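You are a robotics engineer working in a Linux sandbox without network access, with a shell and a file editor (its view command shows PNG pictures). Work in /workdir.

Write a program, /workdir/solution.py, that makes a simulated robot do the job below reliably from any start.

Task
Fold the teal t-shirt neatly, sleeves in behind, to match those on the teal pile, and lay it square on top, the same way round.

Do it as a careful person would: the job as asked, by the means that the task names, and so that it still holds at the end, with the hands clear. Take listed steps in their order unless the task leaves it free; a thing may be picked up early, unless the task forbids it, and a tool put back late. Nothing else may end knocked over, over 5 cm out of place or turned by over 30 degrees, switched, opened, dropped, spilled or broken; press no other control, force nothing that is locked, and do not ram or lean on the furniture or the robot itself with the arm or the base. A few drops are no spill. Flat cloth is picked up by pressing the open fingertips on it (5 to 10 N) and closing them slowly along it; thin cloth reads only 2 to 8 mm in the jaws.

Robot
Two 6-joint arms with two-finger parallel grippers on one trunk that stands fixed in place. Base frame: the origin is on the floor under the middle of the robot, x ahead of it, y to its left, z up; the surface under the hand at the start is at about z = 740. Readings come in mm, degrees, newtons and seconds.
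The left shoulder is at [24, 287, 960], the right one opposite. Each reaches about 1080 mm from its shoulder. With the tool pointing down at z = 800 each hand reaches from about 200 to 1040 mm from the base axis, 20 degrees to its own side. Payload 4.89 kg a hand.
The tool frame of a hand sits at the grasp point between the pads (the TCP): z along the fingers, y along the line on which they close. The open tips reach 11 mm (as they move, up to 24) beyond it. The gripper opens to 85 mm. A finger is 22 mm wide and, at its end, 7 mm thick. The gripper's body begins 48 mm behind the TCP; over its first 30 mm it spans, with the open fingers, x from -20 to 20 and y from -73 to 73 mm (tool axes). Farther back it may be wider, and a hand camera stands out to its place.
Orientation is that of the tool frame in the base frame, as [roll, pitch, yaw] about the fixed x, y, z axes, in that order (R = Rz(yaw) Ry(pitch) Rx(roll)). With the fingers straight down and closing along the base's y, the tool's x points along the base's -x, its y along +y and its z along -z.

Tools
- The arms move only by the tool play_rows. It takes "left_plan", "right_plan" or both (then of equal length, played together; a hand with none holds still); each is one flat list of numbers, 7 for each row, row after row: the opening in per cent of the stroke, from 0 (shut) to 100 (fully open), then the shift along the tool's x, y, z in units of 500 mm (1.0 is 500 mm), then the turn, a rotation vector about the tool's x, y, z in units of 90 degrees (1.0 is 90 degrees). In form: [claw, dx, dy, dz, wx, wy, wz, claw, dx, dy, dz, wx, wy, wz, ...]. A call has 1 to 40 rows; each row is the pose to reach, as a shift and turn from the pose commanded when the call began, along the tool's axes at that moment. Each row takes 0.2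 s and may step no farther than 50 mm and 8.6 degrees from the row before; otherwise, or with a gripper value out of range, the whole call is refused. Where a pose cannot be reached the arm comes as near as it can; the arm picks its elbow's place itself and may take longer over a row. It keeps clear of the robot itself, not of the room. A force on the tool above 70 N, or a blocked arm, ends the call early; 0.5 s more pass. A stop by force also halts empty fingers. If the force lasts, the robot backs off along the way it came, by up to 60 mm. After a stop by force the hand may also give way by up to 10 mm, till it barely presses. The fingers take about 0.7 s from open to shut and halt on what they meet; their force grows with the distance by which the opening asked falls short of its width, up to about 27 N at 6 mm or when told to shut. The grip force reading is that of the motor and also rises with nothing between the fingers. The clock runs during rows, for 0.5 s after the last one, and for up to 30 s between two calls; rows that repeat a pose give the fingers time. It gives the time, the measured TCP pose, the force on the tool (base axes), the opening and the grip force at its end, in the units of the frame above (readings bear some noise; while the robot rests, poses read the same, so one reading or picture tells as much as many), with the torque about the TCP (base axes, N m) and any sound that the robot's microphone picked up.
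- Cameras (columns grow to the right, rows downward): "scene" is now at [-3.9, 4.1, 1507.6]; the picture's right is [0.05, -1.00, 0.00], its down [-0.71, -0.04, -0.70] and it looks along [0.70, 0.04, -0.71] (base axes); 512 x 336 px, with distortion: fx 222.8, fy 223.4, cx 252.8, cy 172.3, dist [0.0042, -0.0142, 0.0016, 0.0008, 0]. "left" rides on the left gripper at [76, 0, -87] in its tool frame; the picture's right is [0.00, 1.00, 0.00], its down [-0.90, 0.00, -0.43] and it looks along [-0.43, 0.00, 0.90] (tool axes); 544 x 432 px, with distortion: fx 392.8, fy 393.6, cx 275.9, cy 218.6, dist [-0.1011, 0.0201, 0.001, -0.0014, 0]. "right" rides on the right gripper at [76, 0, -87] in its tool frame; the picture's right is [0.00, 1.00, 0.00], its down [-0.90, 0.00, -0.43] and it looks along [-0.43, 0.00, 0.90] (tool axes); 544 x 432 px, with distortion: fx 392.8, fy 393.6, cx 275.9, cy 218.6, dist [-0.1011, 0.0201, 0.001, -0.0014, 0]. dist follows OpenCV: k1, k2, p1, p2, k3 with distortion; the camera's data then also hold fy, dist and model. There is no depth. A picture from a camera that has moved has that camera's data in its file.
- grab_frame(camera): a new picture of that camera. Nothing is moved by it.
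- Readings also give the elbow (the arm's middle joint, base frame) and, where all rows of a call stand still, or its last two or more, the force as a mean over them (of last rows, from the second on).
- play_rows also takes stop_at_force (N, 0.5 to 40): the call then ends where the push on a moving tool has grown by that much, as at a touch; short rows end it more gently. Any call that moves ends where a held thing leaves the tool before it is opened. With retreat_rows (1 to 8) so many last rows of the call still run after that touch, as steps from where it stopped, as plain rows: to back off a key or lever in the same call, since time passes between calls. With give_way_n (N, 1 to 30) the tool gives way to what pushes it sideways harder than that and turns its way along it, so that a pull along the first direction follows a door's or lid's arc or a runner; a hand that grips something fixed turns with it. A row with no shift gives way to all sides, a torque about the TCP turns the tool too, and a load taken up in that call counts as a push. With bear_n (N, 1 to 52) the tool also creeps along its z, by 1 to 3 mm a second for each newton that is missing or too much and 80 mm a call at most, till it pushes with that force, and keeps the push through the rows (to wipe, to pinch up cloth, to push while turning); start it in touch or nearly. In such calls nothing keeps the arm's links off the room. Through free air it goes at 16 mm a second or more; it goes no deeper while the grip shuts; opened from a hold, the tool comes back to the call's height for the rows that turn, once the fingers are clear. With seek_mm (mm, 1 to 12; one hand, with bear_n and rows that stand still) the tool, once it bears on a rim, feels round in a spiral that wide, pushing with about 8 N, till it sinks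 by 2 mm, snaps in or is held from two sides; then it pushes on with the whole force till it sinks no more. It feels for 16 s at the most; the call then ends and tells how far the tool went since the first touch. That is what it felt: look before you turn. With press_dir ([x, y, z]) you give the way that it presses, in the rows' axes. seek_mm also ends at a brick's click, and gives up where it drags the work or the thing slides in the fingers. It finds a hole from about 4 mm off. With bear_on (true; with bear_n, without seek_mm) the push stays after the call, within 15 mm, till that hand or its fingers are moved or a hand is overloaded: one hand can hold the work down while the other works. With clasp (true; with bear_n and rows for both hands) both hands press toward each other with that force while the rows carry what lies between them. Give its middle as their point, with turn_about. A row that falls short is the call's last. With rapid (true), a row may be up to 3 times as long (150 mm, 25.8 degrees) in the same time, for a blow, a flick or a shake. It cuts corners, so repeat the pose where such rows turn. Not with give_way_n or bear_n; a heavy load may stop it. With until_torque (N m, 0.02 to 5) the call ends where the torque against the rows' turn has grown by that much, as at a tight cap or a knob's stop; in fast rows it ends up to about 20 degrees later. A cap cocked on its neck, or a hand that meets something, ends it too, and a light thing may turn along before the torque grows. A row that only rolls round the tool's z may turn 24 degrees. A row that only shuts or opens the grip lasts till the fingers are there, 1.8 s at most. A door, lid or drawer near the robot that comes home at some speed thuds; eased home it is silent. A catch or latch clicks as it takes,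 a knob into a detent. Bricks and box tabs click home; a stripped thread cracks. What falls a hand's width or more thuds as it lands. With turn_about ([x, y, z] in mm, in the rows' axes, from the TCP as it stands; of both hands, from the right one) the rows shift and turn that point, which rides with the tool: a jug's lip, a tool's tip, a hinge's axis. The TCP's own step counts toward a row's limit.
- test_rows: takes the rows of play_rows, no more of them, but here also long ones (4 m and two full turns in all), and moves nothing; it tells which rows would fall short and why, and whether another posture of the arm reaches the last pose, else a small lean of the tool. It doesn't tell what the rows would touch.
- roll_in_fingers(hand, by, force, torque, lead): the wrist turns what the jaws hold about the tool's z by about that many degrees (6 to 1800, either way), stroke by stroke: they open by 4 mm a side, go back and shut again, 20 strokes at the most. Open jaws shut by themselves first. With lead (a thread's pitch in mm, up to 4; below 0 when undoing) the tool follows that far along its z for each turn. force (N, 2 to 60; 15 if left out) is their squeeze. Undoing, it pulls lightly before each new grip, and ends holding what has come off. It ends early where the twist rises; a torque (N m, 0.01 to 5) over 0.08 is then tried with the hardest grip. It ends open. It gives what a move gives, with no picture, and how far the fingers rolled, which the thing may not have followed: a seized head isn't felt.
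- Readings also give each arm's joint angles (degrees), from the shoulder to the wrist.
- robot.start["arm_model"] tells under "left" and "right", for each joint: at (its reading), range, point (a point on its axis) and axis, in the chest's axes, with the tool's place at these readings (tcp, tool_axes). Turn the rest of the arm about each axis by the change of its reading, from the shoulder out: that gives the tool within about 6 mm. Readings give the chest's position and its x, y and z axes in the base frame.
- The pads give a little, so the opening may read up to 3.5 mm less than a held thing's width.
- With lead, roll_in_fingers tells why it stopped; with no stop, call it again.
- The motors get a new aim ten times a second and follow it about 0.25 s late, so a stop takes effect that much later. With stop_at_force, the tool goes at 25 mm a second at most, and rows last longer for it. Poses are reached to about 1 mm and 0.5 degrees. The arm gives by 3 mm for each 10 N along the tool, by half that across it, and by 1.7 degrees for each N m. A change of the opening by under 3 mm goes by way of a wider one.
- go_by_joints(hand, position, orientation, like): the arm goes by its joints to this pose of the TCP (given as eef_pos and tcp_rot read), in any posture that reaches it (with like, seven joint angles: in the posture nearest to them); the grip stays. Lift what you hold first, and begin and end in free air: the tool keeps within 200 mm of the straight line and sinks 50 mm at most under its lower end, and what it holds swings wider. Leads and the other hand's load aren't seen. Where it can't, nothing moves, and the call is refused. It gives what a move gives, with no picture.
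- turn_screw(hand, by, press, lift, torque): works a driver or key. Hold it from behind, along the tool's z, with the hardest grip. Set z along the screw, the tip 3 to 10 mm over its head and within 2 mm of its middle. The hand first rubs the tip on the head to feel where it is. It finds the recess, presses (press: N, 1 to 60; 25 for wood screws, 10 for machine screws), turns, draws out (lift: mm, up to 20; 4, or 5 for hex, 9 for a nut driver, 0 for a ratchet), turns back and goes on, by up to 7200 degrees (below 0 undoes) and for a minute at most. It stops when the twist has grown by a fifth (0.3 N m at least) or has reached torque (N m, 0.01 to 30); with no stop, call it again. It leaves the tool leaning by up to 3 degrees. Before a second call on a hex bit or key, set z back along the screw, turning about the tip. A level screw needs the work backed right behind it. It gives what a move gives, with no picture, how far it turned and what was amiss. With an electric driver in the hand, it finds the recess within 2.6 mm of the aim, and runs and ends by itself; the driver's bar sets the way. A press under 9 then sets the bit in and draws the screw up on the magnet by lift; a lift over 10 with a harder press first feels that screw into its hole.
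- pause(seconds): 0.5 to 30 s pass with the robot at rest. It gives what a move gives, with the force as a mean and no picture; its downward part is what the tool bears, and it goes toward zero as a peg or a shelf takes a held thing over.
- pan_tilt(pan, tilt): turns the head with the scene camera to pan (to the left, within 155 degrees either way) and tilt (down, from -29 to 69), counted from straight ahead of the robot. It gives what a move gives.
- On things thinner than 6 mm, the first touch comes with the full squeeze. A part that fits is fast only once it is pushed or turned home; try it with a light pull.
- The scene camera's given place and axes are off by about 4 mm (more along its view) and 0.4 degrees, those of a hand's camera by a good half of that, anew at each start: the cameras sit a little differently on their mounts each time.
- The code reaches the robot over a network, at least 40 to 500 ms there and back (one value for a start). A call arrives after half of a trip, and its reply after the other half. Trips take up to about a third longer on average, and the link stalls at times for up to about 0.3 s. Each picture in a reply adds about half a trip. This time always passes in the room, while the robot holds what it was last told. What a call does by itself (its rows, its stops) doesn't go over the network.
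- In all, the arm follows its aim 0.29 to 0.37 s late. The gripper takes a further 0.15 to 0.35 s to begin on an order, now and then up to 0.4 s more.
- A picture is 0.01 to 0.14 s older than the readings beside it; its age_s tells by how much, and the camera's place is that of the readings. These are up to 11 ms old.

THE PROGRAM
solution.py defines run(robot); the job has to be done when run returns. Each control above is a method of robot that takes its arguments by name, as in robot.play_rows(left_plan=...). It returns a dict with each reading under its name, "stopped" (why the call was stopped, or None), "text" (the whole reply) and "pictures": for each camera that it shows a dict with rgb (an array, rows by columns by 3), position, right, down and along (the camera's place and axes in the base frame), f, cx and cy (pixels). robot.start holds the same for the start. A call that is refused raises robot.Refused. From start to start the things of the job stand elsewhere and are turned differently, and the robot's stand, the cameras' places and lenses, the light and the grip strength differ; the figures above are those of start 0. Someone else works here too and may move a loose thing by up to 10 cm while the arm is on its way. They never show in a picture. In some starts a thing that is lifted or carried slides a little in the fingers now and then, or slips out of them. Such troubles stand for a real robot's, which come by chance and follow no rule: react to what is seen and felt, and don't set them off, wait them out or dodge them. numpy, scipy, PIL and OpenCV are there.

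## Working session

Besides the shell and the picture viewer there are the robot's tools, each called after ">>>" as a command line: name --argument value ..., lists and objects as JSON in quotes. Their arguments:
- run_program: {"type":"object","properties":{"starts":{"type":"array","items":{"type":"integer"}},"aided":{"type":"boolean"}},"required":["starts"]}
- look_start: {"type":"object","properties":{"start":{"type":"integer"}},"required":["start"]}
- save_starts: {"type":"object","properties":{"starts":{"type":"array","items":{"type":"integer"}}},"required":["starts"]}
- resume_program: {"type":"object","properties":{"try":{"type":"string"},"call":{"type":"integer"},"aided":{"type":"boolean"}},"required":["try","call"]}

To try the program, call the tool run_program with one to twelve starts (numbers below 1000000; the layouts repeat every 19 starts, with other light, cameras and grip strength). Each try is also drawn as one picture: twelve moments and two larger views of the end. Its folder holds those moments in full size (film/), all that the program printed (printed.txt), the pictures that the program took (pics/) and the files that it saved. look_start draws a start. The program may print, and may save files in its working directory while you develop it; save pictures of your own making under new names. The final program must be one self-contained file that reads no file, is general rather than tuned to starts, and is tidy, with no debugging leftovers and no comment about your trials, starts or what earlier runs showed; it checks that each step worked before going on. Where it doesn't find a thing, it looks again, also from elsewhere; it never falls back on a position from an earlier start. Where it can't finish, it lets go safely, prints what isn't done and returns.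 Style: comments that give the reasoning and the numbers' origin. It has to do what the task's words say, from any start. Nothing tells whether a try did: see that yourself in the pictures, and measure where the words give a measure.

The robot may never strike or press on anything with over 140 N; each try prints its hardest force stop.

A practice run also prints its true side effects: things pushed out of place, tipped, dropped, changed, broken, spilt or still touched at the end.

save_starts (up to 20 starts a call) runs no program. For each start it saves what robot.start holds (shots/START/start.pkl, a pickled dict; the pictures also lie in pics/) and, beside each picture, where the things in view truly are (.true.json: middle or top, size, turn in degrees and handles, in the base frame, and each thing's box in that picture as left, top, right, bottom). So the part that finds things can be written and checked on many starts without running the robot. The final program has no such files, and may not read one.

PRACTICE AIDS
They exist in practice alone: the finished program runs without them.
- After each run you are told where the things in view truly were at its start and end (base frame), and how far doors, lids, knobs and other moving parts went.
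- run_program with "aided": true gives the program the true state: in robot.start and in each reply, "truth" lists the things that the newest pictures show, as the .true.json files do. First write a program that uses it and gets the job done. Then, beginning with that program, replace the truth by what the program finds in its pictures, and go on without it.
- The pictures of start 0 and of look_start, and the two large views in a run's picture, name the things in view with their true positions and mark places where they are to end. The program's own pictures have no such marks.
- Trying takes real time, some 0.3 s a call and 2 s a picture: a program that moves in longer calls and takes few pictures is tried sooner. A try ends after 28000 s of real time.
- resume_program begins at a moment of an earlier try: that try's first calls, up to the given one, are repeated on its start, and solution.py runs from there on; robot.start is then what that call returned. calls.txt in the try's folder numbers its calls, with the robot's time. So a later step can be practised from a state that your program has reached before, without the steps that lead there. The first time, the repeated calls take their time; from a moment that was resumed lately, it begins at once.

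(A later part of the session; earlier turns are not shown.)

```bash
cd /workdir; ls; wc -l src/*.py; cat build.sh; ls runs | tail -30
```

```text
build.sh
old
pics
runs
shots
solution.py
src
start0
w
   80 src/base0.py
  420 src/core.py
   10 src/dev.py
   18 src/e1.py
   29 src/e2.py
  134 src/e3.py
   45 src/e4.py
   14 src/exp.py
   41 src/force.py
   29 src/geo.py
  544 src/job.py
   35 src/log.py
  308 src/see.py
 1707 total
#!/bin/bash
cd /workdir/src
if [ "$1" = final ]; then cat core.py see.py job.py | grep -v LOG > ../solution.py
else cat core.py see.py log.py job.py dev.py "$@" > ../solution.py; fi
python3 -c "import ast;ast.parse(open('/workdir/solution.py').read())"
013_start42
013_start43
013_start44
013_start45
013_start46
013_start47
014_start48
014_start49
014_start50
014_start51
014_start52
014_start53
014_start54
014_start55
014_start56
014_start57
014_start58
014_start59
015_start60
015_start61
015_start62
015_start63
015_start64
015_start65
015_start66
015_start67
015_start68
015_start69
015_start70
015_start71
```

```bash
cd /workdir; cat src/core.py
```

```text
"""Fold the loose teal t-shirt like those on the pile and lay it on top.

1. Open it out: lift it by two far-apart places and lay it down again until both hem corners show. Hung by
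   those it falls flat; then it is taken by one side and laid print up, across the table.
2. Fold it in half: pinch the fold line, lift, and draw it down so that the hem half ends behind the chest.
3. Slide the pile in front of the robot, since the left arm cannot reach it where it lies.
4. Fold the right side behind while laying the shirt on the pile, then tuck the left side under.
5. Push the pile back to its place.

Every fold is made by pinching the fold line at both ends: cloth springs open where no hand forces the crease.
Units are mm, degrees, newtons and seconds, in the base frame.
"""
import itertools

import cv2
import numpy as np
from scipy import ndimage, optimize
from scipy.spatial.transform import Rotation as Rot

HANDS = ("left", "right")
SIDE = {"left": 1.0, "right": -1.0}
OTHER = {"left": "right", "right": "left"}

TABLE = 740.0        # height of the table top
EDGE = 585.0         # x of its near edge
PILE_TOP = 779.0     # two folded shirts of 20 mm each
PILE_SIDE = 143.0    # half the pile's width
PILE_END = 186.0     # half its length
PRINT_BACK = 68.0    # the print's middle lies this far from the pile's middle, away from the collar
HEM_DROP = 416.0     # from the print's middle to the hem; the collar is 238 the other way, the body 465 wide
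HEM_FOLD = 103.0     # the first fold, below the print: it gives the pile's 345 length and keeps the hem hidden
SIDE_FOLD = 134.0    # the side folds, beside the print: with their bulge they give the pile's width

FIRM = 1.3           # shut jaws that read less hold only an edge, which slips out
TWO_HALVES = 4.35    # they read up to about 4 on one half of the shirt, and 4.5 to 9 on both

HIGH = 1360.0        # tips this high keep a hanging shirt off the table
BENCH = 220.0        # y of the halved shirt: clear of STATION, its right fold line in the right arm's reach
STATION = np.array([795.0, -222.0])  # both hands reach both sides of a pile that lies here
PATIENCE = 620.0     # seconds after which nothing new is begun; one go at the whole job takes about 230


class Setback(Exception):
    """A step did not work; the job looks again and goes on from what it sees."""


def unit(v):
    v = np.asarray(v, float)
    return v / np.linalg.norm(v)


def heading(v):
    return float(np.degrees(np.arctan2(v[1], v[0])))


def along(deg):
    return np.array([np.cos(np.radians(deg)), np.sin(np.radians(deg))])


def wrap(deg, period=360.0):
    return (deg + period / 2) % period - period / 2


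def cross(a, b):
    return np.array([a[1] * b[2] - a[2] * b[1], a[2] * b[0] - a[0] * b[2], a[0] * b[1] - a[1] * b[0]])


class Frame:
    """A place and a heading on the table: u points to the collar, v to the left of that."""

    def __init__(self, origin, yaw):
        self.origin, self.yaw = np.asarray(origin, float), float(yaw)
        self.basis = np.array([along(yaw), along(yaw + 90)])

    def at(self, u, v):
        return self.origin + np.stack(np.broadcast_arrays(u, v), -1) @ self.basis

    def of(self, points):
        return (np.asarray(points) - self.origin) @ self.basis.T


# ---------------------------------------------------------------- arm geometry
# A pose is [x, y, z, yaw, lean_x, lean_y]: the TCP, the turn about the vertical (at 0 the fingers close along y),
# and how far the fingers lean from straight down toward +x and +y. Such poses can be interpolated directly.
SPAN = 798.0  # upper arm and forearm (425 + 392), less a margin that keeps the elbow bent
TIP = 20.0    # held cloth leaves the fingers about this far beyond the TCP


def turn_matrix(degrees):
    return cv2.Rodrigues(np.radians(np.asarray(degrees, float)))[0]


def axes(pose):
    """The tool's x, y and z, as columns."""
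    return turn_matrix([pose[5], -pose[4], 0]) @ turn_matrix([0, 0, pose[3]]) * [-1, 1, -1]


def pose_of(position, frame):
    z = frame[:, 2]
    flat = np.hypot(z[0], z[1])
    lean = np.degrees(np.arctan2(flat, -z[2])) * z[:2] / max(flat, 1e-9)
    x = turn_matrix([lean[1], -lean[0], 0]).T @ frame[:, 0]
    return np.array([*position, heading(-x), *lean])


def turn_between(a, b):
    """The rotation vector (radians, in a's axes) that takes frame a to frame b."""
    return Rot.from_matrix(a.T @ b).as_rotvec()


def base(hand):
    """Where the arm's first two axes meet."""
    return np.array([60.0, 420.0 * SIDE[hand], 960.0])


def bearing(hand, point):
    return heading(np.asarray(point[:2]) - base(hand)[:2])


class Arm:
    """Where an arm's joints are when its tool is at a pose; the lengths are those of the robot's arm_model."""

    def __init__(self, hand, pose):
        frame = axes(pose)
        self.x, self.z = frame[:, 0], frame[:, 2]
        self.tcp, self.root = np.asarray(pose[:3], float), base(hand)
        self.centre = self.tcp - 242 * self.z
        rel = self.centre - self.root
        pan = np.arctan2(rel[1], rel[0]) + SIDE[hand] * np.arcsin(min(1.0, 134.5 / np.hypot(rel[0], rel[1])))
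        self.pan = np.degrees(pan)
        self.ahead = np.array([np.cos(pan), np.sin(pan), 0])
        normal = np.array([-np.sin(pan), np.cos(pan), 0])
        self.inward = -SIDE[hand] * normal
        self.link = unit(cross(self.z, normal))
        self.wrist = self.centre - 100 * self.link - 134.5 * self.inward
        self.span = np.linalg.norm(self.wrist - self.root)
        self.roll = np.degrees(np.arctan2(self.x @ cross(self.z, self.link), -self.x @ self.link))

    def balls(self):
        """Balls (x, y, z, radius) that cover the arm, the gripper and its camera."""
        rel, side, z, tcp = self.wrist - self.root, self.inward, self.z, self.tcp
        rise = np.arctan2(rel[2], rel @ self.ahead)
        rise += np.arccos(np.clip((self.span ** 2 + 425 ** 2 - 392 ** 2) / (2 * 425 * self.span), -1, 1))
        elbow = self.root + 425 * (np.cos(rise) * self.ahead + [0, 0, np.sin(rise)])
        bend = self.wrist + 134.5 * side
        links = [(self.root + 138 * side, elbow + 138 * side, 58), (elbow, elbow + 138 * side, 62),
                 (elbow, self.wrist, 45), (self.wrist - 15 * side, bend, 44),
                 (bend - 15 * self.link, self.centre, 44), (self.centre - 15 * z, tcp - 95 * z, 44),
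                 (tcp - 60 * z, tcp - 50 * z, 48), (tcp - 20 * z, tcp, 18),
                 (tcp - 95 * z, tcp + 76 * self.x - 87 * z, 20)]
        return np.vstack([np.linspace([*a, r], [*b, r], 2 + int(np.linalg.norm(b - a) // 35)) for a, b, r in links])


def gap_of(poses):
    """The least distance between the two arms."""
    a, b = (Arm(hand, poses[hand]).balls() for hand in HANDS)
    return float((np.linalg.norm(a[:, None, :3] - b[None, :, :3], axis=2) - a[:, None, 3] - b[None, :, 3]).min())


def tip_of(pose):
    return np.asarray(pose[:3], float) + TIP * axes(pose)[:, 2]


def backed(pose, by):
    """The pose drawn back along its fingers."""
    out = np.array(pose, float)
    out[:3] -= by * axes(pose)[:, 2]
    return out


def shifted(pose, shift):
    return pose + [shift[0], shift[1], 0, 0, 0, 0]


def carry_pose(hand, tip, yaw, least=0.0, skew=0.0):
    """The pose with the fingertips at this point, leaning outward no more than the reach asks for; or None."""
    out = along(bearing(hand, tip) - SIDE[hand] * skew)
    spans = []
    for lean in np.arange(least, 97.0, 3.0):
        pose = backed([*tip, yaw, *(lean * out)], TIP)
        spans.append((Arm(hand, pose).span, pose))
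        if spans[-1][0] <= SPAN - 12:
            return pose
    span, pose = min(spans, key=lambda s: s[0])
    return pose if span <= SPAN else None


def nearest_pose(hand, tip, yaw):
    """The same, but drawn in toward the arm's base where the point is out of reach."""
    inward = np.array([*-along(bearing(hand, tip)), 0])
    for back in np.arange(0.0, 600.0, 8.0):
        pose = carry_pose(hand, np.asarray(tip) + back * inward, yaw)
        if pose is not None:
            return pose
    raise Setback("a place is out of reach")


def tip_depth(opening):
    """How far the tips reach beyond the TCP at this opening: 11 mm open, 24 mm shut."""
    return 24.0 - 13.0 * (opening / 85.0) ** 2.3


def pinch_poses(hand, xy, closing, opening, floor=TABLE, slack=90, turn=0.0, steeper=False):
    """(cost, pose) with both tips on the floor at xy, closing within `slack` of the heading `closing`; best first.

    The hand leans only across its closing line, so that both tips touch, and its wrist keeps room for a later
    `turn`. With `steeper`, larger leans than the reach needs are offered too, to make way for the other arm.
    """
    found, depth = [], tip_depth(opening)
    for off in sorted(np.arange(-slack, slack + 1, 10), key=abs):
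        first = bearing(hand, xy) + wrap(closing + off - 90 - bearing(hand, xy), 180)
        out = along(first)
        for yaw in (first, first - 180 * np.sign(first - bearing(hand, xy))):
            # Leaning with the camera underneath, the camera nears the table beyond 40 degrees.
            for lean in np.arange(0.0, 41.0 if yaw == first else 61.0, 4.0):
                s, c = np.sin(np.radians(lean)), np.cos(np.radians(lean))
                # A leaning finger stands on its corner, 11 mm from its middle.
                pose = np.array([*(np.asarray(xy) - out * (depth * s - 11 * c * min(1, lean / 12))),
                                 floor + depth * c + 11 * s, yaw, *(lean * out)])
                arm = Arm(hand, pose)
                if arm.span <= SPAN and abs(arm.roll) < 160:
                    later = abs(arm.roll + turn)
                    found.append((abs(off) + 0.6 * lean + 0.15 * later + 2 * max(0, later - 115), pose))
                    if not steeper or lean >= 28:
                        break
        if found and abs(off) > min(cost for cost, _ in found) + 20:
            break
    return sorted(found, key=lambda f: f[0])


# ---------------------------------------------------------------- motion
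class Arms:
    """The robot's latest readings, and its moves and pictures in this program's terms."""

    def __init__(self, robot):
        self.robot = robot
        self.now = dict(robot.start)
        self.opening = dict.fromkeys(HANDS, 85.0)  # as last ordered
        self.blue = {}                             # each camera's colour cast on teal

    def note(self, reply):
        self.now.update(reply)
        LOG.reply(reply)
        return reply

    def pose(self, hand):
        rotation = Rot.from_euler("xyz", self.now[hand + "_tcp_rot"], degrees=True)
        pose = pose_of(self.now[hand + "_eef_pos"], rotation.as_matrix())
        # The yaw is counted as the wrist is really wound, so that a turn never goes the wrong way round.
        arm = Arm(hand, pose)
        about = arm.pan + arm.roll
        pose[3] = about + wrap(pose[3] - about)
        return pose

    def tip(self, hand):
        return tip_of(self.pose(hand))

    def width(self, hand):
        return float(self.now[hand + "_gripper_width"])

    def grip_force(self, hand):
        return float(self.now[hand + "_grasp_force"])

    def holds(self, hand):
        """Cloth reads 2 to 8 mm in shut jaws, nothing reads about 0."""
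        return self.opening[hand] == 0 and self.width(hand) >= 0.7

    def plan(self, hands=HANDS):
        return Plan(self, hands)

    def play(self, rows, **options):
        """Play rows (hand -> list of (pose, opening)), in equal calls of 32 rows at most."""
        count = len(next(iter(rows.values())))
        size = int(np.ceil(count / np.ceil(count / 32)))
        for first in range(0, count, size):
            plans = {}
            for hand, path in rows.items():
                here = self.pose(hand)
                frame = axes(here)
                plan = []
                for pose, opening in path[first:first + size]:
                    plan += [min(opening / 0.85, 100.0), *((pose[:3] - here[:3]) @ frame / 500),
                             *(turn_between(frame, axes(pose)) / (np.pi / 2))]
                    self.opening[hand] = opening
                plans[hand + "_plan"] = [float(v) for v in plan]
            try:
                reply = self.note(self.robot.play_rows(**plans, **options))
            except self.robot.Refused as why:
                self.note(self.robot.pause(seconds=0.5))
                raise Setback("a move was refused: %s" % why)
            if reply["stopped"]:
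                break
        return reply

    def picture(self, camera):
        """A new picture, with the masks "free" (no arm in the way) and "teal"."""
        pic = dict(self.note(self.robot.grab_frame(camera=camera))["pictures"][camera])
        pic["rgb"] = np.ascontiguousarray(pic["rgb"], "u1")
        pic["free"] = unhidden(camera, pic, {h: self.pose(h) for h in HANDS}, self.now.get(camera + "_gripper_width"))
        # Teal is greener than red, unlike wood, floor and wall, and less blue than the arms' caps.
        green, blue = hues(pic["rgb"])
        sure = (green > 0.13) & (pic["free"] > 0)
        if camera not in self.blue and sure.sum() > 500:
            self.blue[camera] = float(np.median(blue[sure]))
        pic["teal"] = (green > 0.05) & (blue < self.blue.get(camera, 0.0) + 0.045)
        return pic


class Plan:
    """Rows for one or both hands, put together leg by leg and then played."""

    def __init__(self, arms, hands):
        self.arms = arms
        self.at = {h: arms.pose(h) for h in hands}
        self.opening = {h: arms.opening[h] for h in hands}
        self.rows = {h: [] for h in hands}

    def wait(self, rows):
        for hand in self.rows:
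            self.rows[hand] += [(self.at[hand], self.opening[hand])] * rows
        return self

    def grip(self, opening, hands=HANDS):
        """The opening for the rows that follow."""
        self.opening.update({h: opening for h in hands if h in self.rows})
        return self

    def to(self, *stations, step=46.0, ease=0):
        """Pass stations (hand -> pose) together; `ease` rows at each end gather and lose speed.

        A row goes `step` mm or 8 degrees at most, a little under the robot's limits.
        """
        ways = {}
        for hand, pose in self.at.items():
            way = [pose]
            for station in stations:
                way.append(np.asarray(station.get(hand, way[-1]), float))
            ways[hand] = np.array(way)
        cost = np.full(len(stations), 1e-6)
        for way in ways.values():
            for k in range(len(stations)):
                frames = [axes(p) for p in np.linspace(way[k], way[k + 1], 7)]
                spin = 6 * max(np.degrees(np.linalg.norm(turn_between(a, b))) for a, b in zip(frames, frames[1:]))
                cost[k] = max(cost[k], np.linalg.norm(way[k + 1, :3] - way[k, :3]) / step, spin / 8.0)
        marks = np.r_[0, np.cumsum(cost)]
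        count = int(np.ceil(marks[-1])) + ease
        speed = np.minimum(1, np.minimum(np.arange(1, count + 1), np.arange(count, 0, -1)) / (ease + 1))
        times = np.cumsum(speed) * marks[-1] / speed.sum()
        for hand, way in ways.items():
            poses = np.array([np.interp(times, marks, way[:, i]) for i in range(6)]).T
            for pose in poses:  # between two stations at full stretch the line may leave the reach
                arm = Arm(hand, pose)
                pose[:3] -= max(0.0, arm.span - SPAN - 8) * unit(arm.wrist - arm.root)
            self.rows[hand] += [(p, self.opening[hand]) for p in poses]
            self.at[hand] = poses[-1]
        return self

    def back(self, by, **how):
        return self.to({h: backed(p, by) for h, p in self.at.items()}, **how)

    def play(self, **options):
        """Play the rows. Unless force guides the move, it has to arrive."""
        reply = self.arms.play(self.rows, **options)
        if options:
            return
        if reply["stopped"]:
            raise Setback("a move was stopped: " + reply["stopped"][:120])
        for hand, pose in self.at.items():
            if np.linalg.norm(self.arms.pose(hand)[:3] - pose[:3]) > 25:
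                LOG.say("SHORT", hand, pose, self.arms.pose(hand), [l for l in reply["text"].split("\n") if "reach" in l or "short" in l])
                raise Setback("the %s hand fell short" % hand)


class Hold:
    """Both hands holding the cloth on one line, which is moved and turned as a whole.

    The line's heading runs from the right hand to the left one: 90 faces the robot.
    """

    def __init__(self, arms):
        left, right = arms.tip("left"), arms.tip("right")
        self.mid = (left + right) / 2
        self.half = np.linalg.norm((left - right)[:2]) / 2
        self.line = heading(left - right)
        self.yaw = {h: arms.pose(h)[3] for h in HANDS}

    def tips(self, mid, line):
        return {h: np.asarray(mid, float) + [*(SIDE[h] * self.half * along(line)), 0] for h in HANDS}

    def turned(self, hand, tip, line):
        """A hand turns with the line, as far as its wrist allows."""
        out = bearing(hand, tip)
        return float(np.clip(self.yaw[hand] + wrap(line - self.line), out - 135, out + 135))

    def farthest(self, x, y, z):
        """The largest x, up to the given one, that both hands reach."""
        while x > 600 and any(carry_pose(h, t, self.turned(h, t, 90)) is None
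                              for h, t in self.tips([x, y, z], 90).items()):
            x -= 8
        return x

    def at(self, mid, line=90.0):
        """Both poses; where the arms come close, they lean until 50 mm lie between them."""
        tips = self.tips(mid, line)
        yaw = {h: self.turned(h, t, line) for h, t in tips.items()}
        best = {h: nearest_pose(h, t, yaw[h]) for h, t in tips.items()}
        inner, gap = min(HANDS, key=lambda h: tips[h][0]), gap_of(best)
        for least, skew in sorted(itertools.product((0, 12, 24, 36), repeat=2), key=sum)[1:]:
            if gap > 50:
                break
            poses = {h: carry_pose(h, t, yaw[h], least * (h == inner), skew) for h, t in tips.items()}
            poses = {h: best[h] if p is None else p for h, p in poses.items()}
            if gap_of(poses) > gap:
                best, gap = poses, gap_of(poses)
        return best

    def way(self, start, end, count=4, lines=(90.0, 90.0)):
        start, end = np.asarray(start, float), np.asarray(end, float)
        return [self.at(start + t * (end - start), lines[0] + t * wrap(lines[1] - lines[0]))
                for t in np.linspace(0, 1, count + 1)[1:]]
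```

```bash
cd /workdir; cat src/job.py
```

```text
# ---------------------------------------------------------------- the job
def look_poses(y):
    """Both hand cameras side by side over the table round this y, the arms clear of each other."""
    return {"left": nearest_pose("left", [670, max(y + 190, 60), 1240], 0),
            "right": nearest_pose("right", [650, min(y - 190, -20), 1240], 0)}


def over(xy):
    """The right hand's camera, which looks ahead of its fingers, over this place."""
    return {"left": nearest_pose("left", [670, 240, 1240], 0),
            "right": nearest_pose("right", [xy[0] - 130, xy[1] + 20, 1240], 0)}


def aside(hand):
    return {hand: nearest_pose(hand, [480, 680 * SIDE[hand] if hand == "left" else -480, 1150], 0)}


class Job:
    def __init__(self, robot):
        self.arms = Arms(robot)
        self.view = None       # the latest top view
        self.held = []         # where the hands last let go of the cloth
        self.missed = []       # where they have since found no hold
        self.pile = None       # the pile's frame as it lies now
        self.home = None       # where the pile belongs, while it is away from there
        self.covered = False   # whether the shirt may lie on the pile

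    def time_left(self):
        return PATIENCE - self.arms.now["time"]

    # ------------------------------------------------------------ looking
    def survey(self, cameras=("left", "right", "scene"), height=TABLE + 8):
        """The loose shirt's cells in a new top view, or None."""
        pics = [self.arms.picture(camera) for camera in cameras]
        self.view, cloth = from_above(pics, height)
        LOG.keep("look", pics); LOG.true()
        # Seen at table height the pile's top looks a little larger; beyond it, to the right, is the wall.
        u, v = np.moveaxis(self.pile.of(GRID), -1, 0)
        cloth &= (GRID[..., 0] > EDGE - 15) & ~((np.abs(u) < PILE_END + 50) & (v < PILE_SIDE + 15))
        found = blobs(cloth, 25000)  # half of what the shirt covers as a heap
        return found[0] if found else None

    def find_shirt(self, height=TABLE + 8):
        """Look from where the hands are, and from other places along the table if the shirt does not show."""
        for y in (None, -60, 200, 500):
            if y is not None:
                self.arms.plan().to(look_poses(y)).play()
            mask = self.survey(height=height)
            if mask is not None:
                return mask
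        raise Setback("the shirt is not in view")

    def look_over(self, xy, height):
        """The teal cells of the right camera's top view of a place."""
        self.arms.plan().grip(85).to(over(xy)).play()
        pic = self.arms.picture("right")
        LOG.keep("over", [pic]); LOG.true()
        self.view, cloth = from_above([pic], height)
        return cloth

    def find_pile(self):
        """Look where the bare pile was last seen, else search from the table's right end."""
        first = np.array([820.0, -480.0]) if self.pile is None else self.pile.origin
        for shift in ((0, 0), (0, 90), (-70, 30), (70, 30), (0, 260)):
            cloth = self.look_over(first + shift, PILE_TOP)
            pile = fit_pile(self.view, cloth, within(first + shift, 350))
            LOG.say("pile", pile and (pile.origin, round(pile.yaw, 1)))
            if pile:
                self.pile = pile
                return
        raise Setback("the pile is not in view")

    def look_at_top(self):
        """The shirt on the pile: its print's middle, and the sides on which cloth sticks out."""
        pile = self.pile
        for shift in ((0, 0), (-40, 60)):
            cloth = self.look_over(pile.origin + shift, PILE_TOP + 14)
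            middle = whole_print(self.view, cloth, within(pile.origin, 260))
            LOG.image("top", self.view, [], [pile.at(np.array([186, 186, -186, -186]), np.array([143, -143, -143, 143]))])
            if middle is not None:
                u, v = pile.of(GRID[blobs(cloth & within(pile.origin, 450), 0)[0]]).T
                # 30 mm allow for bulging folds and the lower shirt's offset; on the right the shirt overhangs at first.
                beyond = {"left": v > PILE_SIDE + 30, "right": v < -PILE_SIDE - 40,
                          "end": (np.abs(u) > PILE_END + 32) & (np.abs(v) < PILE_SIDE + 30)}
                LOG.say("  top", pile.of(middle), {side: int(cells.sum() * CELL ** 2) for side, cells in beyond.items()})
                return middle, [side for side, cells in beyond.items() if cells.sum() * CELL ** 2 > 1200]
        raise Setback("the print does not lie smooth on the pile")

    def hanging(self):
        """What the head camera sees below the hands: length, width at half of it, and whether the print shows."""
        pic = self.arms.picture("scene")
        left, right = self.arms.tip("left"), self.arms.tip("right")
        across, down = np.meshgrid(np.arange(-500, 500, 4.0), np.arange(-40, 860, 4.0))
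        points = (left + right) / 2 + across[..., None] * unit(right - left) - down[..., None] * [0, 0, 1]
        u, v = project(pic, points)
        view = cv2.remap(pic["rgb"], u, v, cv2.INTER_LINEAR)
        cloth = cv2.remap(pic["teal"].astype("u1"), u, v, cv2.INTER_NEAREST) > 0
        cloth &= (np.abs(across) < np.linalg.norm(left - right) / 2 + 60) & (points[..., 2] > TABLE - 10)
        LOG.image("hang", view); LOG.keep("hang", (pic, left, right)); LOG.true()
        found = blobs(cloth, 5000)
        if not found:
            raise Setback("nothing hangs from the hands")
        length = down[found[0]].max()
        width = 4.0 * found[0][np.argmin(np.abs(down[:, 0] - length / 2))].sum()
        score = print_scores(view, found[0], 4.0).max()
        LOG.say("  hang", length, width, round(score, 2))
        return length, width, score > PRINT_SEEN / 2  # this camera's coarse picture weakens the ring

    # ------------------------------------------------------------ gripping and carrying
    def grips(self, points, closing, opening, floor=TABLE, slack=90, turn=0.0, room=22):
        """Poses for pinching at these points with `room` between the arms, there and on the way down; or None."""
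        inner = min(points, key=lambda h: points[h][0])
        options = [[(cost, hand, pose) for cost, pose in
                    pinch_poses(hand, points[hand], closing[hand], opening, floor, slack, turn, hand == inner)[:20]]
                   for hand in points]
        for choice in sorted(itertools.product(*options), key=lambda c: sum(o[0] for o in c)):
            poses = {hand: pose for _, hand, pose in choice}
            if all(gap_of({h: backed(poses[h], by) if h in poses else self.arms.pose(h) for h in HANDS}) > room
                   for by in (0, 110)):
                return poses
        return None

    def close_on(self, poses, opening):
        """Press the open tips on the cloth with 7 N and close them slowly along it."""
        arms = self.arms
        LOG.say("pinch", poses)
        plan = arms.plan(poses).grip(opening).to({h: backed(p, 110) for h, p in poses.items()})
        plan.back(-60).back(-34, step=14).play()  # the last 16 mm are felt
        # A row that only moves the fingers would wait for them; a 1 mm rock keeps the closing even.
        plan = arms.plan(poses).wait(4)
        still = dict(plan.at)
        for n, width in enumerate([*np.linspace(opening, 0, 12)[1:], 0, 0, 0]):
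            plan.grip(width).to({h: p + [*(1.2 * (1 - n % 2) * axes(p)[:, 0]), 0, 0, 0] for h, p in still.items()})
        plan.wait(1).play(bear_n=7)
        LOG.say("  shut", [(arms.tip(h), arms.width(h), arms.grip_force(h)) for h in poses])
        for _ in range(2):  # fingers that halted on the ridge with little force get a new run at it
            weak = [h for h in poses if arms.grip_force(h) < 14 and arms.width(h) > 1]
            if weak:
                plan = arms.plan(weak)
                for hand in weak:
                    plan.grip(arms.width(hand) + 3.5, [hand])
                plan.wait(1).grip(0).wait(1).play(bear_n=5)
                LOG.say("  again", [(h, arms.width(h), arms.grip_force(h)) for h in weak])

    def pinch(self, poses, opening, double=()):
        """Take hold of the cloth; the hands in `double` should get both halves of the halved shirt.

        A hand that reads too little tries once more, 30 mm nearer to the other hand.
        """
        arms = self.arms
        if poses is None:
            raise Setback("the hands cannot reach the cloth")
        self.close_on(poses, opening)
        for hand, pose in poses.items():
            other = arms.pose(OTHER[hand])
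            pose = shifted(pose, 30 * unit((tip_of(other) - tip_of(pose))[:2]))
            if arms.width(hand) < (TWO_HALVES if hand in double else FIRM):
                LOG.say("  thin", hand, round(gap_of({hand: pose, OTHER[hand]: other})))
                if gap_of({hand: pose, OTHER[hand]: other}) > 12:
                    arms.plan([hand]).grip(opening).wait(1).back(50, step=25).play()
                    self.close_on({hand: pose}, opening)
        empty = [h for h in poses if arms.width(h) < FIRM]
        if empty:  # lifted by one hand, the shirt would fall into a heap
            self.missed += [tip_of(poses[h])[:2] for h in empty]
            arms.plan(poses).grip(opening).wait(1).back(70, step=25).play()
            raise Setback("the %s hand gets no hold of the cloth" % empty[0])

    def check(self, hands=HANDS):
        for hand in hands:
            if not self.arms.holds(hand):
                raise Setback("the %s hand holds no cloth" % hand)

    def let_go(self, then):
        """Open halfway, so as not to sweep the cloth aside, draw back and go to the poses `then`."""
        LOG.say("  let go", [(self.arms.tip(h), self.arms.width(h), self.arms.grip_force(h)) for h in HANDS])
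        held = [self.arms.tip(h)[:2] for h in HANDS if self.arms.holds(h)]
        if held:
            self.held, self.missed = held, []
        self.arms.plan().grip(42).wait(1).back(70, step=25).grip(85).back(50).to(then).play()

    def lift(self, hold, goal, first, step=46.0):
        """Lift what both hands hold by `first`, then carry it to `goal` while it turns to face the robot."""
        up = np.array([*hold.mid[:2], TABLE + first])
        way = hold.way(up, goal, 2 + int(abs(wrap(90 - hold.line)) // 15), (hold.line, 90.0))
        self.arms.plan().to(hold.at(up, hold.line), *way, step=step, ease=2).play()
        self.check()

    def hang_up(self, goal, widest, first=130):
        """Lift what both hands hold and part the hands till it pulls with 3 N: that shakes out its pleats."""
        arms, hold = self.arms, Hold(self.arms)
        hold.half *= 0.95
        self.lift(hold, goal, first)
        plan = arms.plan()
        plan.to({h: shifted(p, [0, SIDE[h] * (widest / 2 - hold.half)]) for h, p in plan.at.items()})
        plan.play(stop_at_force=3)
        self.check()
        hold = Hold(arms)
        LOG.say("  taut", round(2 * hold.half))
        hold.half -= 4
        return hold

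    def lay(self, hold, y, start, end, length, height=35.0):
        """Let the hanging cloth down so that it lands at x = start and is drawn out to x = end."""
        top = [hold.farthest(start, y, TABLE + length + 10), y, TABLE + length + 10]
        self.arms.plan().to(hold.at(top), ease=2).to(*hold.way(top, [end, y, TABLE + height]), ease=2).play()

    def put_down(self):
        """Lay whatever is still held on the free part of the table and let go."""
        arms = self.arms
        held = [h for h in HANDS if arms.holds(h)]
        if len(held) == 2:
            hold = Hold(arms)
            self.lift(hold, [800, 230, HIGH], max(hold.mid[2] - TABLE, 210))
            self.lay(hold, 230, 1000, 630, 450)
        elif held:
            hand, other = held[0], OTHER[held[0]]
            yaw, tip = float(np.clip(arms.pose(hand)[3], -90, 90)), arms.tip(hand)
            arms.plan([other]).grip(85).back(60).to(aside(other)).play()
            # Drawn out along the table, the shirt offers two far-apart ends next.
            y = max(self.pile.origin[1] + PILE_SIDE + 130, -200.0)
            start, end = ([760, y], [760, y + 600]) if hand == "left" else ([660, 330], [800, y])
            way = [[*tip[:2], max(tip[2], 1000)], [*start, HIGH], [*end, TABLE + 50]]
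            arms.plan([hand]).to(*({hand: nearest_pose(hand, p, yaw)} for p in way), ease=2).play()
        self.let_go(look_poses(150))

    # ------------------------------------------------------------ opening the shirt out
    def choices(self, mask):
        """Kinds and pairs of places to lift the shirt by, the most promising first.

        Lifted by its two ends, a heap lets a hem corner fall free. Lifted by that corner and the far end,
        or by a side seam, it shows the whole hem.
        """
        rim, pair = outline(mask), hem_pair(mask, self.held)
        if pair:
            yield "hem", pair
        for corner in corners(mask):
            if corner["run"] > 170 and not near_any(corner["at"], self.held):  # a sleeve's edges are shorter
                for point in self.held:
                    if np.linalg.norm(point - corner["at"]) > 480:
                        yield "corner", (corner["at"], rim[np.argmin(np.linalg.norm(rim - point, axis=1))])
                yield "corner", (corner["at"], rim[np.argmax(np.linalg.norm(rim - corner["at"], axis=1))])
        yield from (("seam", ends) for ends in seams(mask, self.held))
        longest = heading(np.linalg.eigh(np.cov(GRID[mask].T))[1][:, 1])
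        for turn in (0, 20, -20, 45, -45, 70, -70, 90):
            reach = rim @ along(longest + turn)
            ends = [rim[np.argmax(reach)], rim[np.argmin(reach)]]
            if not all(near_any(end, self.held) for end in ends):  # the same grips would change nothing
                yield "ends", ends

    def grips_at_tips(self, mask, ends):
        """Poses that pinch the cloth's tips at both ends, each across the way that it points; or None."""
        tips = sorted((tip_near(mask, end) for end in ends), key=lambda t: -t[0][1])
        for (left, left_out), (right, right_out) in (tips, tips[::-1]):
            turn = wrap(90 - heading(left - right))
            if abs(turn) < 125:
                closing = {"left": heading(left_out) + 90, "right": heading(right_out) + 90}
                poses = self.grips({"left": left, "right": right}, closing, 50, turn=turn)
                if poses:
                    return poses
        return None

    def open_out(self, mask):
        """Lift the shirt once and lay it down more open."""
        for kind, ends in self.choices(mask):
            poses = None if any(near_any(end, self.missed) for end in ends) else self.grips_at_tips(mask, ends)
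            if poses:
                break
        else:
            self.held, self.missed = [], []
            raise Setback("the hands cannot reach the cloth")
        LOG.image(kind, self.view, [tip_of(p) for p in poses.values()], [outline(mask)])
        self.pinch(poses, 50)
        # Drawn out away from the robot, the loose part lies where both hands reach it. Drawn toward it, none
        # can drop over the table's edge: better for a heap, and good enough with the corner in the right hand.
        toward = not self.held or kind == "corner" and near_any(self.arms.tip("right")[:2], ends[:1])
        # A wide hang needs the room on the left, away from the pile. 860 is more than the shirt's diagonal.
        hold = self.hang_up([820, 0, HIGH + 20] if kind == "hem" else [820, 200, HIGH], 860)
        length, width, print_faces_robot = self.hanging()
        LOG.say("  kind", kind, "toward" if toward else "away")
        if 380 < 2 * hold.half < 500 and length > 570 and width > 370:  # it hangs by the hem, at full size
            self.lay_across(hold)
        elif 500 < 2 * hold.half < 640 and length > 480 and width > 500:  # by one whole side
            self.lay_flat(hold, print_faces_robot)
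        else:
            self.lay(hold, 200, *((1000, 630) if toward else (620, 990)), length)
            self.let_go(look_poses(200))

    def lay_across(self, hold):
        """From the hang by the hem, lay the shirt print up across the table: it is longer than the reach is deep."""
        arms = self.arms
        # The shoulders land on the table; the left hand keeps its hem corner, in front of the table's edge.
        self.lay(hold, 0, 925, 370, 645, height=90)
        self.check(["left"])
        arms.plan(["right"]).grip(60).wait(1).grip(85).back(100).to({"right": look_poses(200)["right"]}).play()
        mask = self.survey(("right", "scene"))
        if mask is None:
            raise Setback("the shoulders are not in view")
        # The right hand takes the shoulder on the same side: the far corner in line with the left hand.
        rim = outline(mask)
        rim = rim[rim[:, 0] > rim[:, 0].max() - 110]
        shoulder = rim[np.argmax(rim @ [0.7, 1] - 1e3 * (rim[:, 1] > arms.tip("left")[1] + 5))] - [22, 20]
        while not pinch_poses("right", shoulder, 110, 50, slack=30) and shoulder[0] > EDGE + 60:
            shoulder[0] -= 12
        LOG.image("shoulder", self.view, [shoulder])
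        self.pinch(self.grips({"right": shoulder}, {"right": 110}, 50, turn=-90), 50)
        hold = self.hang_up([820, 120, HIGH], 720, first=260)
        self.lay_flat(hold, self.hanging()[2])

    def lay_flat(self, hold, print_faces_robot):
        """From the hang by one side, lay the shirt print up: the face that trails comes to lie on top."""
        y = max(self.pile.origin[1] + 610, 100.0)  # the collar stays 100 mm clear of the pile
        self.lay(hold, y, *((570, 1020) if print_faces_robot else (1065, 590)), 450)
        self.let_go(look_poses(y))

    # ------------------------------------------------------------ folding
    def fold_hem(self, mask, frame):
        """Lift the shirt by its middle line, turn it, and draw it toward the robot: the hem half ends underneath."""
        arms, points = self.arms, {}
        # The line through the middles between shoulder and hem, on either side, corrects the sides' heading.
        left, right = (edge_from(mask, frame.at(0, v), frame.basis[0]) - edge_from(mask, frame.at(0, v), -frame.basis[0])
                       for v in (130, -130))
        slant = np.clip(np.degrees(np.arctan((left - right) / 2 / 260)), -6, 6)
        line = Frame(frame.at(-HEM_FOLD, 0), frame.yaw - slant)
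        for hand in HANDS:
            out = SIDE[hand] * line.basis[1]
            reach = min(edge_from(mask, line.origin, out) - 18, 180)
            while reach > 60 and ((line.origin + reach * out)[0] < EDGE + 16
                                  or not pinch_poses(hand, line.origin + reach * out, line.yaw, 50, slack=10)):
                reach -= 5
            points[hand] = line.origin + reach * out
        LOG.image("flat", self.view, points.values(), [outline(mask)])
        self.pinch(self.grips(points, dict.fromkeys(HANDS, line.yaw), 50, slack=20, turn=90), 50)
        hold = Hold(arms)
        hold.half += 4  # keeps the fold taut
        y = BENCH + line.of(hold.mid[:2])[1]
        # The halves are 345 long. Going down at 45 degrees lays them without a drag or a pleat, and the fold
        # falls some 28 mm beyond the tips, just inside the table's edge.
        top = [hold.farthest(966, y, TABLE + 345), y, TABLE + 345]
        self.lift(hold, [top[0] - 25, y, TABLE + 410], 390, step=36)
        plan = arms.plan().to(hold.at(top), step=24, ease=1)
        plan.to(*hold.way(top, [EDGE + 46, y, TABLE + 28]), step=32, ease=2).play()
        self.check()
        self.let_go(look_poses(BENCH - 60))

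    def find_halved(self):
        self.arms.plan().to(look_poses(BENCH - 60)).play()
        mask = self.find_shirt(TABLE + 12)
        shape = halved_shape(self.view, mask)
        if not shape:
            LOG.image("badhalf", self.view)
            raise Setback("the first fold is not neat")
        return shape

    def pinch_side(self, frame, v, fold, floor, opening):
        """Pinch a side's fold line at the first fold and near the shoulder, where the hem still lies under it."""
        points = {"left": frame.at(18 - fold, v), "right": frame.at(min(172, HEM_DROP - 2 * fold - 34), v)}
        LOG.image("half" if floor == TABLE else "side", self.view, points.values())
        how = points, dict.fromkeys(HANDS, frame.yaw + 90), opening, floor
        poses = self.grips(*how, slack=20, room=47) or self.grips(*how, slack=20)  # 47 leaves room for a second try
        self.pinch(poses, opening, double=["right"])
        hold = Hold(self.arms)
        hold.half += 3
        return hold

    def lay_side(self, hold, *stations):
        """Carry a side's fold line through stations (u, v, height) over the pile, and let it go at the last."""
        line = self.pile.yaw + 180
        places = [np.array([*self.pile.at(u, v), PILE_TOP + height]) for u, v, height in stations]
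        way = hold.way(hold.mid, places[0], 3, (hold.line, line))
        for start, end in zip(places[:-2], places[1:-1]):
            way += hold.way(start, end, 3, (line, line))
        self.arms.plan().to(*way, step=30, ease=2).play()
        self.check()
        self.arms.plan().to(*hold.way(*places[-2:], 3, (line, line)), step=24, ease=2).play()
        self.check()
        self.let_go(over(self.pile.origin))

    def fold_right(self, frame, fold, top):
        """Draw the shirt onto the pile by its right fold line; the flap and its sleeve hang and end underneath."""
        hold = self.pinch_side(frame, -SIDE_FOLD, fold, TABLE, 44)
        u = frame.of(hold.mid[:2])[0] - (top - fold) / 2  # centres the shirt's length on the pile
        here = self.pile.of(hold.mid[:2])
        # Flap and sleeve are 225 long. The left side trails on the table, which keeps the first fold shut.
        # The shirt ends a little to the right, so that its left fold line lies well on the pile.
        self.covered = True
        self.lay_side(hold, (here[0], here[1] - 30, 190), (u, 89, 245), (u, -146, 28))

    def fold_left(self, middle, fold):
        """Peel the left side up and inward till its flap hangs free, then lay it back over the flap."""
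        pile = self.pile
        v = min(SIDE_FOLD, PILE_SIDE - 15 - pile.of(middle)[1])
        hold = self.pinch_side(Frame(middle, pile.yaw), v, fold, PILE_TOP, 54)
        u, v = pile.of(hold.mid[:2])
        # Any higher and the right fold, 268 away, would lift too. The way back draws the shirt to the middle.
        self.lay_side(hold, (u, max(v - 210, -92), 205), (u, PILE_SIDE - 19, 28))

    # ------------------------------------------------------------ moving the pile
    def drag_pile(self, goal):
        """Press on the middle of the bare pile with 12 N and slide it; its shirts cling together and go as one."""
        arms = self.arms
        for _ in range(4):
            shift = goal - self.pile.origin
            if np.linalg.norm(shift) < 15:
                return
            pose = np.array([*self.pile.origin, PILE_TOP + tip_depth(85) + 5, self.pile.yaw + 90, 0, 0])
            arms.plan(["right"]).grip(85).to({"right": backed(pose, 90)}).back(-90, step=24, ease=1).play()
            plan = arms.plan(["right"]).wait(4)
            plan.to({"right": shifted(pose, shift + 3 * unit(shift))}, step=20, ease=2).wait(1).play(bear_n=12)
            self.pile = Frame(arms.tip("right")[:2], self.pile.yaw)
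            arms.plan(["right"]).back(90, step=24).play()
            self.find_pile()
        raise Setback("the pile does not slide")

    def push_pile(self, shift):
        """Push the covered pile from its left side or its near end; a press on top would only slide the shirt off."""
        arms, pile = self.arms, self.pile
        du, dv = pile.basis @ shift
        inward, half, yaw = (-pile.basis[1], PILE_SIDE, 90) if -dv > du else (pile.basis[0], PILE_END, 0)
        if shift @ inward < 0.85 * np.linalg.norm(shift):  # more of a slant and the tips would skid
            shift = inward * (shift @ inward)
        # The open tips skim the table to meet the lowest shirt, on a line through the pile's middle.
        # A slight lean keeps the fingers off the shirt on top.
        lean, depth = 14.0, tip_depth(85)
        s, c = np.sin(np.radians(lean)), np.cos(np.radians(lean))
        touch = pile.origin - shift * (half - 2) / (shift @ inward) - inward * (11 * c + depth * s)
        pose = np.array([*touch, TABLE + 3 + 11 * s + depth * c, pile.yaw + yaw, *(lean * inward)])
        start = shifted(pose, -38 * unit(shift))
        arms.plan(["right"]).grip(85).to({"right": backed(start, 150)}).back(-100).back(-50, step=16).play()
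        arms.plan(["right"]).to({"right": shifted(pose, shift)}, step=16, ease=3).wait(1).play()
        self.pile = Frame(pile.origin + shift, pile.yaw)
        arms.plan(["right"]).to({"right": shifted(pose, shift - 20 * inward)}).back(130, step=30).play()

    def push_home(self):
        """Push the covered pile back to its place. The print rides on it and shows how far it has come."""
        def seen_print():
            cloth = self.look_over(self.pile.origin, PILE_TOP + 14)
            LOG.image("home", self.view)
            return find_print(self.view, cloth, within(self.pile.origin, 350))

        for _ in range(3):
            origin, before = self.pile.origin, seen_print()
            du, dv = self.pile.basis @ (self.home - origin)
            if max(du, -dv) < 22:
                break
            self.push_pile(self.home - origin)
            after = seen_print()
            if before is not None and after is not None:
                self.pile = Frame(origin + after - before, self.pile.yaw)
            LOG.say("  pushed", self.pile.origin, self.home)
        if np.linalg.norm(self.home - self.pile.origin) > 45:
            print("Not done: the pile is not back in its place.")

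    def take_off(self):
        """Carry a shirt that lies on or against the pile back to the free table."""
        arms, pile = self.arms, self.pile
        arms.plan().grip(85).to(look_poses(pile.origin[1] + 200)).play()
        self.view, cloth = from_above([arms.picture(camera) for camera in HANDS], TABLE + 25)
        found = blobs(cloth & (GRID[..., 0] > EDGE), 25000)
        LOG.image("takeoff", self.view)
        if len(found) == 1:  # shirt and pile show as one
            rim = outline(found[0])
            end = rim[np.argmax(pile.of(rim)[:, 1])]
            on_table = pile.of(end)[1] > PILE_SIDE + 90
            point, floor = (tip_near(found[0], end)[0], TABLE) if on_table else (pile.at(-60, 60), PILE_TOP)
            arms.plan(["right"]).to(aside("right")).play()
            self.pinch(self.grips({"left": point}, {"left": 60}, 50, floor), 50)
            self.put_down()
        self.find_pile()
        self.covered = False

    # ------------------------------------------------------------ the whole job
    def attempt(self):
        """From any state to the folded shirt on the pile."""
        if self.covered:
            self.take_off()
        else:
            self.find_pile()
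        if self.home is not None:
            self.drag_pile(self.home)
            self.home = None
        self.arms.plan().to(look_poses(150 if self.held else -60)).play()
        while True:
            mask = self.find_shirt()
            frame = flat_shape(self.view, mask)
            if frame:
                break
            if self.time_left() < 0:
                raise Setback("the shirt does not open out")
            self.open_out(mask)
        self.fold_hem(mask, frame)
        self.find_halved()
        self.find_pile()
        self.home = self.pile.origin
        self.drag_pile(STATION)
        frame, fold, top = self.find_halved()  # the pile may have nudged it
        self.fold_right(frame, fold, top)
        middle, out = self.look_at_top()
        for _ in range(2):
            self.fold_left(middle, fold)
            middle, out = self.look_at_top()
            if "left" not in out:
                break
        if out or np.linalg.norm(middle - self.pile.at(-PRINT_BACK, 0)) > 38:
            raise Setback("the shirt does not lie square on the pile")

    def free_hands(self):
        try:
            self.put_down()
        except Setback:  # no way to lay it down: let go right here
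            self.arms.plan().grip(85).wait(4).back(60).play()

    def run(self):
        self.arms.note(self.arms.robot.pan_tilt(pan=0, tilt=38))  # the head sees the table and what hangs over it
        while True:
            try:
                self.attempt()
                break
            except Setback as why:
                LOG.say("SETBACK", why)
                self.free_hands()
                # A shirt is taken off the pile again only with time enough to open it out anew.
                if self.time_left() < (170 if self.covered else 0):
                    print("Not done: %s." % why)
                    break
                print("Starting over: %s." % why)
        if self.covered:
            self.push_home()
        elif self.home is not None:
            self.find_pile()
            self.drag_pile(self.home)


def run(robot):
    job = Job(robot)
    try:
        job.run()
    except Setback as why:
        print("Not done: %s." % why)
        try:
            job.free_hands()
        except Setback as worse:
            print("The hands could not be drawn back: %s." % worse)
```

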